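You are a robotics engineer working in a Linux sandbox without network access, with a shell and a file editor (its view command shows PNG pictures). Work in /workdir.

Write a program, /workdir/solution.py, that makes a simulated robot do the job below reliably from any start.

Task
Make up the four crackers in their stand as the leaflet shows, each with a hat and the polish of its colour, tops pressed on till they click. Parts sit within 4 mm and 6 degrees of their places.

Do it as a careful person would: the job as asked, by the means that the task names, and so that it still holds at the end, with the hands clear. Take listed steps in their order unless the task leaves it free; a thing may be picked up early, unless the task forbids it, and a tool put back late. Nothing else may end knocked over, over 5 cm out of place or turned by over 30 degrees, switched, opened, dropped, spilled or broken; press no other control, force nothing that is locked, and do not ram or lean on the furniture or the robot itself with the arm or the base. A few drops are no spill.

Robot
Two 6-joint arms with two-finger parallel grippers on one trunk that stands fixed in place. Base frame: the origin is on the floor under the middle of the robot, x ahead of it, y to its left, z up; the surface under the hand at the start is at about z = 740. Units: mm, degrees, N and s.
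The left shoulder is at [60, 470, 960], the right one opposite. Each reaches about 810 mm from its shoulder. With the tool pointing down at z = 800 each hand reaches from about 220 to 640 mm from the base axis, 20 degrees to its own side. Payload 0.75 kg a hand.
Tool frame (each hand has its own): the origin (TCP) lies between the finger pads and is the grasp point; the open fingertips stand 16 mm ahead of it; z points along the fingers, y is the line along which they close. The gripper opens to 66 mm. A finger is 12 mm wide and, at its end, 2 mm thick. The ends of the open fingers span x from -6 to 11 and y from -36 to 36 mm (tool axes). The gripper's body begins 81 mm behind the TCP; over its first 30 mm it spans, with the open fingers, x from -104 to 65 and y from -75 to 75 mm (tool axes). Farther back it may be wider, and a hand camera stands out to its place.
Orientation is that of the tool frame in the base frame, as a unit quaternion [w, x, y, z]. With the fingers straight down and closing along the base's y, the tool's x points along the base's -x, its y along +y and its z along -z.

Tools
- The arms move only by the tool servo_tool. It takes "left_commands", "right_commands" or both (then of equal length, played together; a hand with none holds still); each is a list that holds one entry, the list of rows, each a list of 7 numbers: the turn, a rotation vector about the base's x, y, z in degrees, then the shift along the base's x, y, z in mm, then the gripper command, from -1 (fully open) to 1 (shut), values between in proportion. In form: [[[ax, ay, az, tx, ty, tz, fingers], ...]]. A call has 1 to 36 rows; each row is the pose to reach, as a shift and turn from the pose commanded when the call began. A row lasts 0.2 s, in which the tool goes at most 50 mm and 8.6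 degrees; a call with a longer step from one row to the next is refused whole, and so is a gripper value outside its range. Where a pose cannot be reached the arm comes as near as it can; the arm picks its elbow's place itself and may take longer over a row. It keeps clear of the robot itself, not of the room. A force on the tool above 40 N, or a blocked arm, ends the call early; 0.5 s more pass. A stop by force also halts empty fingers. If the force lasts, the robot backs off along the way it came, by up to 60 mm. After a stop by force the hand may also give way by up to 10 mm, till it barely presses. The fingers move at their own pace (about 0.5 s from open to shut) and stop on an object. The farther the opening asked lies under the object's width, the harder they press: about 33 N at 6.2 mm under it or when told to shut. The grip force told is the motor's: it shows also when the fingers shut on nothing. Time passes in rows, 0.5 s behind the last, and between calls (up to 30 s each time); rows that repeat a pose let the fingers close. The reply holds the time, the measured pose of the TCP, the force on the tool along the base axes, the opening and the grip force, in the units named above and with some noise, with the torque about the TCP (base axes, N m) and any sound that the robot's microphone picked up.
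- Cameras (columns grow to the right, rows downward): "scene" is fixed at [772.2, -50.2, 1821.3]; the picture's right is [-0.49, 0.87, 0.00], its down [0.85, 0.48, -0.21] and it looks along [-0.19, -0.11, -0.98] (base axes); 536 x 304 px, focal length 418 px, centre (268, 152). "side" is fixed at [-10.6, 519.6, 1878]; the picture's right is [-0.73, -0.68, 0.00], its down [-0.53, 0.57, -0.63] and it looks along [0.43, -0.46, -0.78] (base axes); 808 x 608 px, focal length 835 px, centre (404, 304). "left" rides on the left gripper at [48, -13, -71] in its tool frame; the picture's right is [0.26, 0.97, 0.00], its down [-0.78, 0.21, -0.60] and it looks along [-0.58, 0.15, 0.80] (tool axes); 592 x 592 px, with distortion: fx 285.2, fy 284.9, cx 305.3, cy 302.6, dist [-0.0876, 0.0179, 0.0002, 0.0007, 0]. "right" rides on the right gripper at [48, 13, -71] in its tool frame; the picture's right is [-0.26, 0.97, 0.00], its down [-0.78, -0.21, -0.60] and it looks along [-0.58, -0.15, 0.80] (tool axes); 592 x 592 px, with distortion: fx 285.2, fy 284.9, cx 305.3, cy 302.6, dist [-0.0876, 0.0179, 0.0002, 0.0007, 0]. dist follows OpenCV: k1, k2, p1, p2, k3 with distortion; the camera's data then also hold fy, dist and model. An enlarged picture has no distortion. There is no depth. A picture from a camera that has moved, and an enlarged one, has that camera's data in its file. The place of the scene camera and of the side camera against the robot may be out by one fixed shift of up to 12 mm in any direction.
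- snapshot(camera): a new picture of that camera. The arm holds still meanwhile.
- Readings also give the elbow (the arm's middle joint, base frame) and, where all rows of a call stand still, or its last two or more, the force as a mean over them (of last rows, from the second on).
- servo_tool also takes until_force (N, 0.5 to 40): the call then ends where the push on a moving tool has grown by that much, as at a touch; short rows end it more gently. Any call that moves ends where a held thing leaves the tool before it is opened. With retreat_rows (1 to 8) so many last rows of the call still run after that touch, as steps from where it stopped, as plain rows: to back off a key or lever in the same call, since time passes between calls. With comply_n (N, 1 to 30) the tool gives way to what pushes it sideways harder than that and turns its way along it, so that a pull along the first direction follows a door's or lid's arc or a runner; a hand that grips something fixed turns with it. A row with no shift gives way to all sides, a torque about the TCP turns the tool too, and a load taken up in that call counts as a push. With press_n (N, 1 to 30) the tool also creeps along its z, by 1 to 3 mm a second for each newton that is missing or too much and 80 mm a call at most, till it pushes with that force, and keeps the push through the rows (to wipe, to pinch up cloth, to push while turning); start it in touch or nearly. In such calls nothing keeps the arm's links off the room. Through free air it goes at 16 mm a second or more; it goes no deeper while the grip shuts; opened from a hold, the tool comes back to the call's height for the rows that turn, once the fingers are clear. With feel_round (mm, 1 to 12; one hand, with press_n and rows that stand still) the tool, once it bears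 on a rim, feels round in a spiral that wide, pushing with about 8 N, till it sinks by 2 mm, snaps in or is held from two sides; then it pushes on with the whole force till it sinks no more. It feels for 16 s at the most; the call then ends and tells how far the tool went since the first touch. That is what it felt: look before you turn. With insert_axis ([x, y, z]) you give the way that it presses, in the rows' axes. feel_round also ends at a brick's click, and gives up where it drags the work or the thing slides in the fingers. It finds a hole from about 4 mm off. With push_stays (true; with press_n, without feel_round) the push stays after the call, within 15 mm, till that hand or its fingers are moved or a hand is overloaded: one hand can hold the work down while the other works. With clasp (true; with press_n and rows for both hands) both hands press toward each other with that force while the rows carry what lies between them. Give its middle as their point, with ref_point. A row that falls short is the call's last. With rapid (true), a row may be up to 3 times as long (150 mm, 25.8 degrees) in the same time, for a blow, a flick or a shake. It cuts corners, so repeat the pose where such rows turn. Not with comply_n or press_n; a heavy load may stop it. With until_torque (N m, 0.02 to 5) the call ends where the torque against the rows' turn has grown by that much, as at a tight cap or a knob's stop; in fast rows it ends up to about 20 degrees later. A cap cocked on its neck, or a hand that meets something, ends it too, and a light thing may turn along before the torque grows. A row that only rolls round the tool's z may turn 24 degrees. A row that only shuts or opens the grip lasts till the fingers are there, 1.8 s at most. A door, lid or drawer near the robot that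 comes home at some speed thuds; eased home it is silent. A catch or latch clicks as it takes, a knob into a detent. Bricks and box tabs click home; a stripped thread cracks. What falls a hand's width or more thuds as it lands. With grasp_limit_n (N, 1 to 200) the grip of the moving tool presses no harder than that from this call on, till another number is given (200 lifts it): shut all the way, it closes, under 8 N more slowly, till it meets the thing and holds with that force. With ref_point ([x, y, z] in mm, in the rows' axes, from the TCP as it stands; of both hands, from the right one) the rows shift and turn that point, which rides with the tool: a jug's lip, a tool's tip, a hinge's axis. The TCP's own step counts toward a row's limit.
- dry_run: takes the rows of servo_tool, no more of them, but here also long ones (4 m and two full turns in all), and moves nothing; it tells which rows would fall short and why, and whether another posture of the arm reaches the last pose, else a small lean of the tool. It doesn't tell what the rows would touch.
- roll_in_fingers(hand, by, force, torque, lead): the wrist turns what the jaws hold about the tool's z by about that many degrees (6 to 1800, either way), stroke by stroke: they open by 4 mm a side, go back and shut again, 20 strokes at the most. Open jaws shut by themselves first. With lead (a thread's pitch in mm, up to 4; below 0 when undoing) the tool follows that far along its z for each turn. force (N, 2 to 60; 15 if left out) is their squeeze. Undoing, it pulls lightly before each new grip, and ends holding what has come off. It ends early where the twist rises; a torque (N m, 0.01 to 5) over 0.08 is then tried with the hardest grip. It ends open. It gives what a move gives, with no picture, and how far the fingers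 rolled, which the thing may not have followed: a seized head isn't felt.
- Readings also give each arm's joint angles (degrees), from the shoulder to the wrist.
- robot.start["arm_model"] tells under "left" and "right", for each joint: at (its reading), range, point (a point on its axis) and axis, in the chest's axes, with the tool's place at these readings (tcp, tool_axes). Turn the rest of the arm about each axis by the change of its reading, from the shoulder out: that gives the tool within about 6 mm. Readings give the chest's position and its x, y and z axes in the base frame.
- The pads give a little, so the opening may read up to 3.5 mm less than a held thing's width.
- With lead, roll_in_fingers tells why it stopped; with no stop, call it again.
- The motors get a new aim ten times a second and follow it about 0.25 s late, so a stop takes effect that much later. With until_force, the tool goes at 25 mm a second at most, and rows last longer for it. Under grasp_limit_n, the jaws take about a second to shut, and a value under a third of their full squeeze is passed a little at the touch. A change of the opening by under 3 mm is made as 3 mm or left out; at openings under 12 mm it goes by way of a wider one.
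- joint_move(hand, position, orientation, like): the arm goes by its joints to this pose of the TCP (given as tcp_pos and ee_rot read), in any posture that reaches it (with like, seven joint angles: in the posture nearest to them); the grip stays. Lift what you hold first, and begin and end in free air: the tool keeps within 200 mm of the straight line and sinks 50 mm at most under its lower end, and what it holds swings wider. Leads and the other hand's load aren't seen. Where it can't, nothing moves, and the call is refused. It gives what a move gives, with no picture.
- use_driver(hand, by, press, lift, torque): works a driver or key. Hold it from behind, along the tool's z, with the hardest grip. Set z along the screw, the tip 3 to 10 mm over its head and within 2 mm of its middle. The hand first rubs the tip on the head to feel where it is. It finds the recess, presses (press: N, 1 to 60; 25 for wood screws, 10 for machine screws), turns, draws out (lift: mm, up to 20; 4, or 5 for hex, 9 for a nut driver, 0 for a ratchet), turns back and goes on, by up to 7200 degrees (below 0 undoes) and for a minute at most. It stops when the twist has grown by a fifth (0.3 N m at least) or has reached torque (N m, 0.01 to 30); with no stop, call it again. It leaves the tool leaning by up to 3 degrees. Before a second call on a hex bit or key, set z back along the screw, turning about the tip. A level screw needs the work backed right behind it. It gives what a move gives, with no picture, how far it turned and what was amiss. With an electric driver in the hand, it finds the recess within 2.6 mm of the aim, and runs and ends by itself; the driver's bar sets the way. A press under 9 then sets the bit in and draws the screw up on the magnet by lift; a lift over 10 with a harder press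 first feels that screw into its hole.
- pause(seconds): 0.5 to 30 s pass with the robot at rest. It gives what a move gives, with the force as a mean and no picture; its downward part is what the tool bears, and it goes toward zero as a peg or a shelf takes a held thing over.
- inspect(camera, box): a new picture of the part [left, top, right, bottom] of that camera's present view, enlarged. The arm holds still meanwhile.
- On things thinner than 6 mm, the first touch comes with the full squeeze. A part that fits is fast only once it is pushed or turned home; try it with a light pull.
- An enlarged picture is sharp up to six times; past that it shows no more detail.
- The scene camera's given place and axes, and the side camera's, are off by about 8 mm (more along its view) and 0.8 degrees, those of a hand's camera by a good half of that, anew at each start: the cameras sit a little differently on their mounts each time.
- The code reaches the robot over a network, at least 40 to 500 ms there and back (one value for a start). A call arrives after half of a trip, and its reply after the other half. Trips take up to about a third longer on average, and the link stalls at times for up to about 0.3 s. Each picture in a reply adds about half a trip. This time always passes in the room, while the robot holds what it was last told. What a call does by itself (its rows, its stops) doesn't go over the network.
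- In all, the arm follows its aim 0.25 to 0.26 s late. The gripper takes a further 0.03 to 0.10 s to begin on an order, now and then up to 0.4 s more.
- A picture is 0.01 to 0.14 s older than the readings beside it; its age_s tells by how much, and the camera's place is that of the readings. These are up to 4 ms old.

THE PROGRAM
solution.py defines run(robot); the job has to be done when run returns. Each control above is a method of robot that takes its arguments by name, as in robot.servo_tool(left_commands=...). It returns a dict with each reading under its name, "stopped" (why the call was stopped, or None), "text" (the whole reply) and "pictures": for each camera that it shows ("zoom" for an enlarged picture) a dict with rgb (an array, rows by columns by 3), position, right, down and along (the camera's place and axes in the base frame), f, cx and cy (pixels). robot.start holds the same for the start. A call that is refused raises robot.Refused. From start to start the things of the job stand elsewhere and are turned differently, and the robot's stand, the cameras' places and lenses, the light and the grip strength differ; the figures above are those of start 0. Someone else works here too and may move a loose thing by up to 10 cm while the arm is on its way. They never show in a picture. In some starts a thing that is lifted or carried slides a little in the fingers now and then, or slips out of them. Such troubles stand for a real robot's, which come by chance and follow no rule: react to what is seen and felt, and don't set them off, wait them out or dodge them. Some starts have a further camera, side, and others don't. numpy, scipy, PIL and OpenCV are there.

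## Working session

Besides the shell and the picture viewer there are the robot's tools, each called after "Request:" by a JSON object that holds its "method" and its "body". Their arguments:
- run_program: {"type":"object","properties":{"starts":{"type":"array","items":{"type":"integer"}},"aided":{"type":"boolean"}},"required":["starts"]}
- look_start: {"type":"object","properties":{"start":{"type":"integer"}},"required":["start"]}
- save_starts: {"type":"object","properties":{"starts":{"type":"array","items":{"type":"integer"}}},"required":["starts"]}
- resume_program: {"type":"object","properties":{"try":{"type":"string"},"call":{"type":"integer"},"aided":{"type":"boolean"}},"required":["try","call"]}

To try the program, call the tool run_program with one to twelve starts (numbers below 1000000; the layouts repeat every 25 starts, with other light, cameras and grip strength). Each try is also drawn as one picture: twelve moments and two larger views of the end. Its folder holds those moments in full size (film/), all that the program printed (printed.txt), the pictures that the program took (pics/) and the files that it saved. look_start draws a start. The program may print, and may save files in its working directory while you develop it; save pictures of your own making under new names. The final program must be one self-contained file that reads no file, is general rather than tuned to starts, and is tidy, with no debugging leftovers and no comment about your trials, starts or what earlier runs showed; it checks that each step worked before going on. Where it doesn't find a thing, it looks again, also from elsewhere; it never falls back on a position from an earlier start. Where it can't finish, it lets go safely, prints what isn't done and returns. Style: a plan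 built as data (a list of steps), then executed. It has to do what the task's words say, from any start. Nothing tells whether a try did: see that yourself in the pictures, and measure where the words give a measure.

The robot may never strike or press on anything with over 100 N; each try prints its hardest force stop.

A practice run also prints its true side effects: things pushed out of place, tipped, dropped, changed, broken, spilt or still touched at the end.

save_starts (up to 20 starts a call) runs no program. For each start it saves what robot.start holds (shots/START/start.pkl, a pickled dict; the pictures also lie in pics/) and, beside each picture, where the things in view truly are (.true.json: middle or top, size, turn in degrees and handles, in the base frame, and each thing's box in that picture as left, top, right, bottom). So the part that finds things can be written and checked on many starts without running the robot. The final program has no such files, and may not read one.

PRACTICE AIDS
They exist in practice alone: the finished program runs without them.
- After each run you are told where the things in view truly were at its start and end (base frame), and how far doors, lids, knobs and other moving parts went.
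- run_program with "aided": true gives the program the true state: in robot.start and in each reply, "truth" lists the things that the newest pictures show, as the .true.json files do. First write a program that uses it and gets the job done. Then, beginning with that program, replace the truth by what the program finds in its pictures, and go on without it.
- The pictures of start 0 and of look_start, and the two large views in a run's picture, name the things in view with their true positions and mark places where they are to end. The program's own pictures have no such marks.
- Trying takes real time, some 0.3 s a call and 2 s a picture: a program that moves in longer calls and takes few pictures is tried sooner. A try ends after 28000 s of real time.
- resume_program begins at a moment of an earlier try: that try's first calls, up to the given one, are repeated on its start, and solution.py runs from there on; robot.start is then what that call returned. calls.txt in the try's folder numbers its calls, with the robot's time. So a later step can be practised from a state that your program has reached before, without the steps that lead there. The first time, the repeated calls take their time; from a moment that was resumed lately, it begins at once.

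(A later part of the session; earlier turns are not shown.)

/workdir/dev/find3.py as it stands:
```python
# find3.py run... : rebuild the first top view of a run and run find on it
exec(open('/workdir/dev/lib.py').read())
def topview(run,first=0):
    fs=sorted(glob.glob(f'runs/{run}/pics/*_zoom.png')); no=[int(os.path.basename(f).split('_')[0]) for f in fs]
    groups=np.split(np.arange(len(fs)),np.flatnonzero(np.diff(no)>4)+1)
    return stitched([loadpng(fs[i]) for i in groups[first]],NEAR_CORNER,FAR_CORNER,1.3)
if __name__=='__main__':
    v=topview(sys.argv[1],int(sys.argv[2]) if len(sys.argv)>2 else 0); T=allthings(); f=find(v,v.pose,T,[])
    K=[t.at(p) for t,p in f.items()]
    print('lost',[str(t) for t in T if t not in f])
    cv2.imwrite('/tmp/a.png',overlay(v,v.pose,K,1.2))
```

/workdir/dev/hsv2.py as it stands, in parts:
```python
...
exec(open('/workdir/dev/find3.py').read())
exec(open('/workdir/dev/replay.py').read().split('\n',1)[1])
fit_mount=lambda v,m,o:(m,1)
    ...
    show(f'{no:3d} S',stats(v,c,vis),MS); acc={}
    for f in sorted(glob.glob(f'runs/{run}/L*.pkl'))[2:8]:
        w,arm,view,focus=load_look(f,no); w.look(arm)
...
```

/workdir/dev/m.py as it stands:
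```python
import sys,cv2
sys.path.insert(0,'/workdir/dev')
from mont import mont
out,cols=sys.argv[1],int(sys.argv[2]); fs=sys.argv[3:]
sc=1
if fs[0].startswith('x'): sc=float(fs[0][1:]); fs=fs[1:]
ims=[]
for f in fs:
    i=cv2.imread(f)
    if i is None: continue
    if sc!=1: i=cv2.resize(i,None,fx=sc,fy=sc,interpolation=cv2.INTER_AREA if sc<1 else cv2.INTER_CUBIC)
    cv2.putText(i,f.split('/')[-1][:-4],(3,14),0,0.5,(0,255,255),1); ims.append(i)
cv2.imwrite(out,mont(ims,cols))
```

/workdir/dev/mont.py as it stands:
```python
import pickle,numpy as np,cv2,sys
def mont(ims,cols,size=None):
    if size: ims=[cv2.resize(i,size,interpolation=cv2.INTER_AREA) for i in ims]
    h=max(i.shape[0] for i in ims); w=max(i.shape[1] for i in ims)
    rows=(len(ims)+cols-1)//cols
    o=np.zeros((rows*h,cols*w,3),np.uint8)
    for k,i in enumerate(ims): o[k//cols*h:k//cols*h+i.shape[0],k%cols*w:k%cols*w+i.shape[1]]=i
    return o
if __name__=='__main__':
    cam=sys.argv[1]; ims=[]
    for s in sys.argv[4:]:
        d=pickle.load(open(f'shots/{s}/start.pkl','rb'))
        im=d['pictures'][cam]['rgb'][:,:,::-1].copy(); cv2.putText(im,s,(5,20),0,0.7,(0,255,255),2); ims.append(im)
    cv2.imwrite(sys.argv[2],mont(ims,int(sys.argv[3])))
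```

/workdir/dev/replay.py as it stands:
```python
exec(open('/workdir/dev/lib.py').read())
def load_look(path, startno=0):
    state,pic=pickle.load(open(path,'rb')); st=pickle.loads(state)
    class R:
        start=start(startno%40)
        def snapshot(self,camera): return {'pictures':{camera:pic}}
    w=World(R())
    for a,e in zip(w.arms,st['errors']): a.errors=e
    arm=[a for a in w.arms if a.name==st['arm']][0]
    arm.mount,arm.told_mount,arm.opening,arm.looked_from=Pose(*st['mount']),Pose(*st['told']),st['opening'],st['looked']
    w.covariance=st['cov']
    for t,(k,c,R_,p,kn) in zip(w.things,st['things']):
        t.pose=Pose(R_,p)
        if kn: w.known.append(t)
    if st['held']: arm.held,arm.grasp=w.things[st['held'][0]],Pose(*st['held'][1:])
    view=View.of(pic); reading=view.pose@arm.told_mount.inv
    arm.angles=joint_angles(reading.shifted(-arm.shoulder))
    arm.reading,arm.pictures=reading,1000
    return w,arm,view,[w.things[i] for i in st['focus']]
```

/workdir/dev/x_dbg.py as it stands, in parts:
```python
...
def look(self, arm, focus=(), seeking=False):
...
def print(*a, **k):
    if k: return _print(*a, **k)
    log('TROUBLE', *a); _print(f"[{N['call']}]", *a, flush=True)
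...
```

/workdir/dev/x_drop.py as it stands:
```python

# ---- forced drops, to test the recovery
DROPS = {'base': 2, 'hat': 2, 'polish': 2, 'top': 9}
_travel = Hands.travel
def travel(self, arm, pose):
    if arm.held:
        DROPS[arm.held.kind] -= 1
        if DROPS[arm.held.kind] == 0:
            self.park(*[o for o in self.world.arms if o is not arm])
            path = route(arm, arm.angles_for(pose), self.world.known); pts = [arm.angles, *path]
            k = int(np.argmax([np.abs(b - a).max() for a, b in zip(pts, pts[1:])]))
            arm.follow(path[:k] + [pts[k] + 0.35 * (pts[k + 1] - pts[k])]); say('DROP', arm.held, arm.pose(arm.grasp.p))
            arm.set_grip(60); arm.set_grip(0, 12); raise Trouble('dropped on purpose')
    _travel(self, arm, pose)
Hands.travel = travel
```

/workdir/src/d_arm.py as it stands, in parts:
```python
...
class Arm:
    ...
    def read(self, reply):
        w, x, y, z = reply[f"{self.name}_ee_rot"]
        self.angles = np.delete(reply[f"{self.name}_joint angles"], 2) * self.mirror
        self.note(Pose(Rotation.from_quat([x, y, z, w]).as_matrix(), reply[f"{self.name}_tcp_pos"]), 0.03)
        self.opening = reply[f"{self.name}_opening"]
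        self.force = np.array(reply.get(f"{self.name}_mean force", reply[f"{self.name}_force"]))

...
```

```bash
cd /workdir; grep -E "^\[[0-9]+\] (take|DROP|TROUBLE|survey|seated)" runs/027_start104/log.txt | cut -c1-150 | awk 'NR<=48'
```

```text
[9] survey 19s lost ['green base']
[26] TROUBLE find: green base is not to be seen
[38] survey 2s lost ['green base']
[63] survey 2s lost ['green base']
[80] TROUBLE find: green base is not to be seen
[92] survey 3s lost ['green base']
[117] survey 3s lost ['green base']
[134] TROUBLE find: green base is not to be seen
[146] survey 2s lost ['green base']
[171] survey 2s lost ['green base']
[188] TROUBLE find: green base is not to be seen
[200] survey 3s lost ['green base']
[225] survey 2s lost ['green base']
[242] TROUBLE find: green base is not to be seen
[254] survey 2s lost ['green base']
[279] survey 3s lost ['green base']
[296] TROUBLE find: green base is not to be seen
[308] survey 2s lost ['green base']
[333] survey 2s lost ['green base']
[350] TROUBLE find: green base is not to be seen
[362] survey 3s lost ['green base']
[387] survey 3s lost ['green base']
[404] TROUBLE find: green base is not to be seen
[416] survey 3s lost ['green base']
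[433] take red base [ 462.5 -464.3  790.9] right tilt 15 bite 77 cost 5.6 to [320.  90. 740.] t=1022
[450] take red base [319.6  89.4 791. ] left tilt 55 bite 77 cost 1.5 to [667.1  40.1 747.3] t=1071
[461] DROP red base [415.4   2.2 921.7]
[463] TROUBLE fit the base of the red cracker: dropped on purpose
[476] survey 4s lost ['green base', 'gold polish']
[493] take red base [397.6 -47.6 764. ] right tilt 83 bite 95 cost 7.9 to [395.  60. 740.] t=1175
[495] TROUBLE fit the base of the red cracker: red base is not where it was
[508] survey 4s lost ['green base', 'gold polish']
[525] take red base [403.4 -55.7 764. ] right tilt 62 bite 77 cost 6.1 to [320.  90. 740.] t=1263
[527] TROUBLE fit the base of the red cracker: red base is not where it was
[540] survey 4s lost ['red base', 'green base', 'gold polish']
[557] take red base [413.8 -67.1 764. ] right tilt 69 bite 95 cost 7.3 to [305.  90. 740.] t=1339
[559] TROUBLE fit the base of the red cracker: red base is not where it was
[572] survey 4s lost ['green base', 'gold polish']
[589] take red base [396.6 -47.9 764. ] right tilt 83 bite 95 cost 8.0 to [395.  60. 740.] t=1415
[591] TROUBLE fit the base of the red cracker: red base is not where it was
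[604] survey 4s lost ['green base', 'gold polish']
[621] take red base [402.1 -54.7 764. ] right tilt 62 bite 77 cost 6.1 to [320.  75. 740.] t=1500
[623] TROUBLE fit the base of the red cracker: red base is not where it was
[636] survey 4s lost ['green base', 'gold polish']
[653] take red base [396.3 -48.1 764. ] right tilt 83 bite 95 cost 7.9 to [395.  60. 740.] t=1579
[655] TROUBLE fit the base of the red cracker: red base is not where it was
[668] survey 4s lost ['green base', 'gold polish']
[685] take red base [396.4 -47.5 764. ] right tilt 83 bite 95 cost 8.0 to [365.  75. 740.] t=1653
```

```bash
cd /workdir && python dev/find3.py 027_start104; python - <<'E'
import cv2
a=cv2.imread('/tmp/a.png'); cv2.imwrite('/tmp/s.png',a[250:720,100:700])
E
cd runs/027_start104; python ../../dev/m.py /tmp/a.png 3 x0.78 L0011.jpg L0013.jpg L0015.jpg /tmp/s.png L0495.jpg L0527.jpg
```

```text
lost ['green base']
```

View /tmp/a.png

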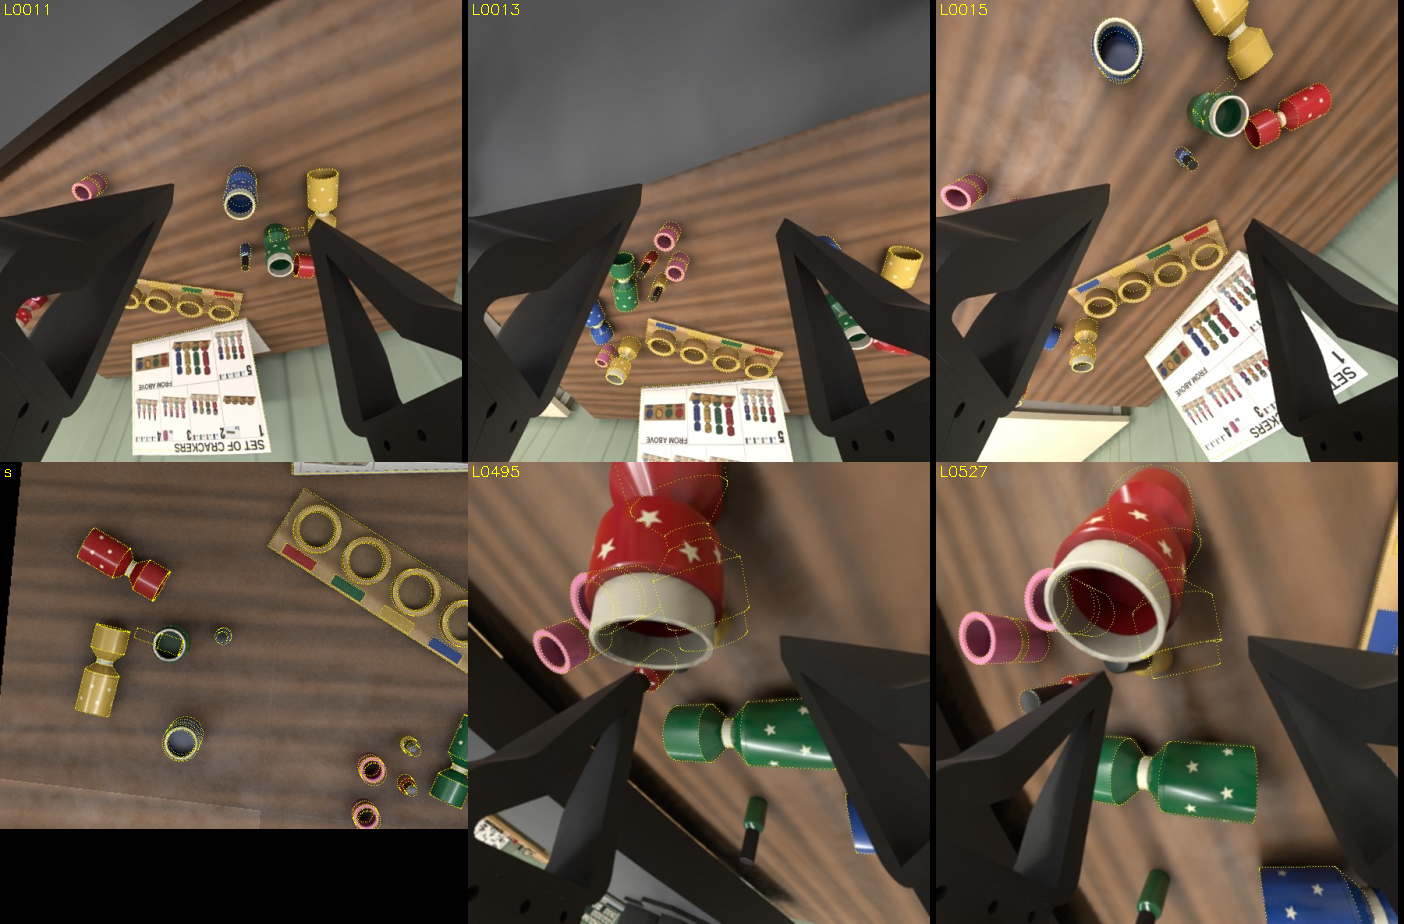

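```bash
cd /workdir && cat > dev/verd.py <<'E'
exec(open('/workdir/dev/replay.py').read())
fit_mount=lambda v,m,o:(m,1)
for run in sys.argv[1:]:
    no=int(run.split('start')[1]); acc={}
    for f in sorted(glob.glob(f'runs/{run}/L*.pkl'))[:8]:
        w,arm,view,focus=load_look(f,no)
        for t,m in w.look(arm).items(): acc.setdefault(w.things.index(t),[]).append(int(m*100))
    print(run,'unseen',[str(w.things[i]) for i in range(1,18) if i not in acc],'low',{str(w.things[i]):m for i,m in acc.items() if min(m)<38},'n',sum(map(len,acc.values())),flush=True)
E
OMP_NUM_THREADS=1 python dev/verd.py $(cd runs; ls -d 024* 025*) 027_start102 027_start104 > /tmp/f1.txt 2>&1 & OMP_NUM_THREADS=1 python dev/verd.py $(cd runs; ls -d 026*) 027_start106 027_start110 > /tmp/f2.txt 2>&1; wait; cat /tmp/f1.txt /tmp/f2.txt | cut -c1-330
```

```text
024_start0 unseen [] low {} n 51
024_start3 unseen [] low {} n 51
025_start101 unseen [] low {} n 54
025_start107 unseen [] low {} n 54
025_start109 unseen [] low {} n 49
025_start117 unseen ['green top'] low {'blue top': [12, 4]} n 55
027_start102 unseen [] low {} n 48
027_start104 unseen ['green base'] low {'green polish': [3, 6, 7], 'gold polish': [7, 30, 35, 26]} n 53
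026_start105 unseen ['the hat', 'green polish'] low {} n 50
026_start108 unseen [] low {'red polish': [34, 48, 69, 68]} n 51
026_start113 unseen [] low {} n 56
026_start119 unseen [] low {} n 56
026_start123 unseen ['the hat'] low {} n 56
026_start142 unseen [] low {} n 58
027_start106 unseen [] low {'the hat': [75, 37, 56, 74, 57]} n 58
027_start110 unseen ['red base'] low {} n 52
```

```bash
cd /workdir; wc -l src/*.py dev/*; ls runs | tail -30
```

```text
     89 src/a_math.py
    196 src/b_shapes.py
    292 src/c_vision.py
    114 src/c_z_find.py
    227 src/d_arm.py
    169 src/e_world.py
    209 src/f_plan.py
    125 src/g_crackers.py
    366 src/h_job.py
     68 dev/base0.py
     26 dev/bias.py
      3 dev/build.sh
     29 dev/calib.py
      8 dev/cols.py
      7 dev/ctl1.py
     56 dev/dims.py
     51 dev/dims2.py
     56 dev/extra0.pkl
     56 dev/extra13.pkl
     11 dev/find1.py
     15 dev/find2.py
     11 dev/find3.py
     15 dev/find4.py
     49 dev/fing.py
     10 dev/fmask.py
   3963 dev/g1.png
   8627 dev/g2.png
     14 dev/held1.py
     22 dev/held2.py
      9 dev/held3.py
     16 dev/held4.py
     15 dev/held5.py
     24 dev/hsv2.py
     17 dev/hsvstat.py
     17 dev/hy.py
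     98 dev/kin.pkl
     25 dev/kin1.py
     33 dev/kin2.py
     19 dev/lay.py
     17 dev/leaf.py
     35 dev/lib.py
     13 dev/m.py
    876 dev/m1.png
   7055 dev/m2.png
  16719 dev/m3.png
     14 dev/mont.py
      4 dev/ov.sh
     18 dev/plan1.py
     27 dev/plan2.py
     11 dev/plot.py
     18 dev/pres.py
     14 dev/pres2.py
      8 dev/ramp2.py
     19 dev/replay.py
      6 dev/sag.pkl
     12 dev/sag.py
      5 dev/sub.py
     13 dev/sure.py
     11 dev/survey.py
    456 dev/survey.txt
      8 dev/verd.py
     70 dev/vis0.py
     38 dev/x_ctl.py
    130 dev/x_dbg.py
     15 dev/x_drop.py
     23 dev/x_hys.py
     20 dev/x_probe.py
     22 dev/x_ramp.py
     17 dev/x_t1.py
     12 dev/zoom.py
  40863 total
016_start0
016_start3
017_start3
018_start0
018_start3
019_start0
019_start3
020_start0
020_start3
021_start1
022_start0
022_start3
023_start0
023_start3
024_start0
024_start3
025_start101
025_start107
025_start109
025_start117
026_start105
026_start108
026_start113
026_start119
026_start123
026_start142
027_start102
027_start104
027_start106
027_start110
```

```bash
cd /workdir; cat src/a_math.py src/b_shapes.py
```

```text
import itertools
from contextlib import suppress
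from dataclasses import dataclass, replace
from functools import cached_property

import cv2
import numpy as np
from scipy.spatial import ConvexHull
from scipy.spatial.transform import Rotation

# ------------------------------------------------------------------------------------ geometry

X, Y, Z = np.eye(3)


def unit(v):
    return v / np.maximum(np.linalg.norm(v, axis=-1, keepdims=True), 1e-9)


def length(v):
    return np.linalg.norm(v, axis=-1)


def turn(vector):
    """The rotation matrix of a rotation vector in degrees."""
    return cv2.Rodrigues(np.radians(np.asarray(vector, float)))[0]


def turn_of(matrix):
    """The rotation vector, in degrees, of a rotation matrix."""
    return Rotation.from_matrix(matrix).as_rotvec(degrees=True)


def about(axis, degrees):
    """The rotation matrices of any array of angles about one axis."""
    angle, cross = np.radians(degrees)[..., None, None], np.cross(np.eye(3), axis)
    return np.eye(3) + np.sin(angle) * cross + (1 - np.cos(angle)) * (cross @ cross)


def angle_between(a, b):
    return np.degrees(np.arctan2(length(np.cross(a, b)), np.sum(a * b, -1)))


def swing(a, b):
    """The shortest rotation that takes direction a to direction b."""
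    return turn(unit(np.cross(a, b) + 1e-8 * X) * angle_between(a, b))


def heading(degrees):
    return about(Z, degrees) @ X


def bearing(v):
    return np.degrees(np.arctan2(v[..., 1], v[..., 0]))


class Pose:
    """A rigid motion, or an array of them: rotation matrix R and position p."""

    def __init__(self, R=None, p=(0, 0, 0)):
        self.R = np.eye(3) if R is None else np.asarray(R, float)
        self.p = np.zeros(self.R.shape[:-1]) + p

    def __matmul__(self, other):
        return Pose(self.R @ other.R, (self.R @ other.p[..., None])[..., 0] + self.p)

    def __getitem__(self, index):
        return Pose(self.R[index], self.p[index])

    def __call__(self, points):
        return np.asarray(points, float) @ self.R.swapaxes(-1, -2) + (self.p[..., None, :] if self.p.ndim > 1 else self.p)

    @property
    def inv(self):
        return Pose(self.R.swapaxes(-1, -2)) @ Pose(p=-self.p)

    @property
    def axis(self):
        return self.R[..., 2]

    def shifted(self, by):
        return Pose(self.R, self.p + by)

    def nudged(self, twist):
        """Shifted by twist[:3] and turned about its own origin by twist[3:]."""
        return Pose(turn(twist[3:]) @ self.R, self.p + twist[:3])

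    def twist_to(self, other):
        return np.r_[other.p - self.p, turn_of(other.R @ self.R.T)]


# -------------------------------------------------------------------------------------- shapes

NOTHING, RED, GREEN, GOLD, BLUE, PINK, CREAM, SILVER, BLACK, WOOD, OWN = range(11)
COLOURS = {RED: "red", GREEN: "green", GOLD: "gold", BLUE: "blue"}
PARTS = ("base", "hat", "polish", "top")
TABLE = 740.0


class Lathe:
    """A solid of revolution. Each (radius, height, material) begins a stretch of its profile."""

    def __init__(self, profile, at=(0, 0, 0)):
        self.at = np.array(at, float)
        self.r, self.h, materials = np.array(profile, float).T
        self.materials = materials[:-1].astype(int)
        r, low, high = self.r.max(), self.h.min(), self.h.max()
        self.corners = self.at + list(itertools.product((-r, r), (-r, r), (low, high)))

    def trace(self, eye, rays):
        """How far each ray goes till it meets the solid, and the material there."""
        (ox, oy, oz), (dx, dy, dz) = eye - self.at, rays.T[:, :, None]
        r0, r1, h0, h1 = self.r[:-1], self.r[1:], self.h[:-1], self.h[1:]
        flat = h0 == h1
        with np.errstate(all="ignore"):
            slope = (r1 - r0) / (h1 - h0)
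            r_eye = r0 + slope * (oz - h0)
            a = dx * dx + dy * dy - (slope * dz) ** 2
            b = ox * dx + oy * dy - r_eye * slope * dz
            root = np.sqrt(b * b - a * (ox * ox + oy * oy - r_eye**2))
            t = np.where(flat, (h0 - oz) / dz, np.stack([(-b - root) / a, (-b + root) / a]))
            along = np.where(flat, (np.hypot(ox + t * dx, oy + t * dy) - r0) / (r1 - r0),
                             (oz + t * dz - h0) / (h1 - h0))
            t = np.where((t > 0) & (along >= 0) & (along <= 1), t, np.inf).min(0)
        return t.min(1), self.materials[t.argmin(1)]

    def edges(self, eye, step):
        """Points and tangents of the rims, and of the contour as seen from the eye."""
        ox, oy, oz = eye - self.at
        points, tangents = [], []
        for r, h in sorted(set(zip(self.r, self.h))):
            if r > 0:
                f = np.linspace(0, 2 * np.pi, max(10, int(2 * np.pi * r / step)), endpoint=False)
                points.append(np.c_[r * np.cos(f), r * np.sin(f), h + 0 * f])
                tangents.append(np.c_[-np.sin(f), np.cos(f), 0 * f])
        for r0, r1, h0, h1 in zip(self.r, self.r[1:], self.h, self.h[1:]):
            if h1 - h0 < 3:
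                continue
            cosine = (r0 + (r1 - r0) * (oz - h0) / (h1 - h0)) / max(np.hypot(ox, oy), 1e-6)
            for side in (-1, 1) if abs(cosine) < 1 else ():
                out = heading(np.degrees(np.arctan2(oy, ox) + side * np.arccos(cosine)))
                line = along_line(r0 * out + h0 * Z, r1 * out + h1 * Z, step)
                points.append(line[0])
                tangents.append(line[1])
        return np.vstack(points) + self.at, np.vstack(tangents)


class Hull:
    """A convex solid of one material; lines are the pairs of corners that show as edges."""

    def __init__(self, corners, material, lines=()):
        self.corners, self.material, self.lines = np.array(corners, float), material, lines
        self.planes = np.unique(ConvexHull(self.corners).equations.round(6), axis=0)

    def trace(self, eye, rays):
        toward = rays @ self.planes[:, :3].T
        with np.errstate(all="ignore"):
            t = -(self.planes[:, :3] @ eye + self.planes[:, 3]) / toward
        enter = np.where(toward < 0, t, -np.inf).max(1)
        leave = np.where(toward > 0, t, np.inf).min(1)
        return np.where((enter > 0) & (enter < leave), enter, np.inf), np.full(len(rays), self.material)

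    def edges(self, eye, step):
        lines = [along_line(self.corners[i], self.corners[j], step) for i, j in self.lines]
        return [np.vstack([np.empty((0, 3))] + [line[k] for line in lines]) for k in (0, 1)]


def along_line(a, b, step):
    n = max(2, int(length(b - a) / step))
    return a + np.outer((np.arange(n) + 0.5) / n, b - a), np.tile(unit(b - a), (n, 1))


def slab(low, high, material):
    """A box whose upper face shows its edges."""
    return Hull(list(itertools.product(*zip(low, high))), material, ((1, 3), (3, 7), (7, 5), (5, 1)))


class Shape:
    def __init__(self, *solids):
        self.solids = solids
        corners = np.vstack([solid.corners for solid in solids])
        self.low, self.high = corners.min(0), corners.max(0)
        self.middle, self.reach = (self.low + self.high) / 2, length(self.high - self.low) / 2


SOCKETS = {colour: np.array([80.0 * i - 120, 7.2, 8.0]) for i, colour in enumerate(COLOURS)}
RING = [(32, 0, WOOD), (32, 26, WOOD), (26.7, 26, WOOD), (24.8, 24, WOOD), (24.8, 0, WOOD)]
SHAPES = {
    "base": Shape(Lathe([(0, 0, OWN), (24, 0, OWN), (24, 31.7, OWN), (11.3, 45, SILVER), (11.3, 51.6, OWN),
                         (24, 63.3, OWN), (24, 88.7, OWN), (20.8, 88.7, SILVER), (20.8, 102, SILVER),
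                         (18.3, 102, SILVER), (18.3, 88.3, OWN), (18.3, 66, OWN), (0, 66, OWN)])),
    "top": Shape(Lathe([(0, 52, OWN), (21.8, 52, OWN), (21.8, 0, OWN), (23.4, 0, OWN), (23.4, 55.5, OWN),
                        (11.1, 67.3, SILVER), (11.1, 73.6, OWN), (23.4, 87, OWN), (23.4, 118, OWN),
                        (22.2, 118, OWN), (22.2, 88, OWN), (0, 88, OWN)])),
    "hat": Shape(Lathe([(12.4, 0, PINK), (17.1, 0, PINK), (17.1, 21, GOLD), (17.1, 26.9, PINK), (17.1, 48, PINK),
                        (13.6, 48, PINK), (12.4, 46.8, PINK), (12.4, 0, PINK)])),
    "polish": Shape(Lathe([(0, 0, OWN), (10, 0, OWN), (11, 1, OWN), (11, 31, OWN), (7.3, 35.5, BLACK), (7.3, 66, BLACK),
                           (0, 66, BLACK)])),
    "stand": Shape(slab((-165, -47.5, 0), (165, 47.5, 8), WOOD),
                   *[Lathe(RING, at) for at in SOCKETS.values()],
                   *[slab((at[0] - 25, -45.5, 8), (at[0] + 25, -29.5, 8.2), colour)
                     for colour, at in SOCKETS.items()]),
    "leaflet": Shape(Hull([(x, y, z) for x, z in ((0, 0), (148, 257), (148, 0)) for y in (-212, 212)], CREAM,
                          ((0, 1), (1, 3), (3, 2), (2, 0)))),
}


@dataclass(eq=False)
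class Thing:
    """Something with a shape and a pose. A part's origin is the middle of its lower end."""

    kind: str
    colour: int
    pose: Pose
    shape: Shape = None

    def __post_init__(self):
        self.shape = self.shape or SHAPES[self.kind]

    def __str__(self):
        return f"{COLOURS.get(self.colour, 'the')} {self.kind}"

    @property
    def middle(self):
        return self.pose(self.shape.middle)

    @property
    def height(self):
        return self.shape.high[2]

    @property
    def radius(self):
        return self.shape.high[0]

    @property
    def lying(self):
        return abs(self.pose.axis[2]) < 0.5

    def at(self, pose):
        return replace(self, pose=pose)

    def nudge(self, twist):
        self.pose = self.pose.nudged(twist)


def trace(things, eye, rays):
    """How far each ray goes till it meets one of the things, and the material there."""
    far, seen = np.full(len(rays), np.inf), np.full(len(rays), NOTHING)
    for thing in things:
        local_eye, local_rays = thing.pose.inv(eye), rays @ thing.pose.R
        for solid in thing.shape.solids:
            low, high = solid.corners.min(0), solid.corners.max(0)
            offset = (low + high) / 2 - local_eye
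            near = np.flatnonzero(offset @ offset - (local_rays @ offset) ** 2 < (high - low) @ (high - low) / 4)
            if len(near):
                t, material = solid.trace(local_eye, local_rays[near])
                first = t < far[near]
                far[near[first]] = t[first]
                seen[near[first]] = np.where(material == OWN, thing.colour, material)[first]
    return far, seen


def distance(thing, points):
    """How far points lie outside a thing, a part counting as a solid cylinder."""
    local = thing.pose.inv(points)
    if thing.kind == "leaflet":
        planes = thing.shape.solids[0].planes
        return (local @ planes[:, :3].T + planes[:, 3]).max(-1)
    beyond = np.abs(local - thing.shape.middle) - (thing.shape.high - thing.shape.middle)
    if thing.kind in PARTS:
        beyond = np.stack([np.hypot(local[..., 0], local[..., 1]) - thing.radius, beyond[..., 2]], -1)
    return length(np.maximum(beyond, 0)) + np.minimum(beyond.max(-1), 0)


# The corners of a finger in the tool's frame, with y counted from half the opening.
FINGER = np.array([(-2, 0.07, 16), (10, 0.17, 16), (7.74, 2.49, 16), (-21.63, 5.39, -40), (18.55, 24.09, -36),
                   (-28, 7, -58), (26, 7, -58), (22, 31, -53), (-20, 31, -53)])
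FINGER_ROOT = np.array([(x, y, z) for x, z in ((18, -37), (26, -43), (30, -75), (-30, -75), (-28, -56)) for y in (8, 31)])
FINGER_EDGES = ((0, 1), (0, 3), (2, 4))
BITE = np.array([3.0, 0, 8])  # the point between the pads that goes on a part's axis


def fingers(tool, opening):
    return Thing("fingers", BLACK, tool, Shape(*[Hull((corners + opening / 2 * Y) * [1, side, 1], BLACK)
                                                 for corners in (FINGER, FINGER_ROOT) for side in (1, -1)]))
```

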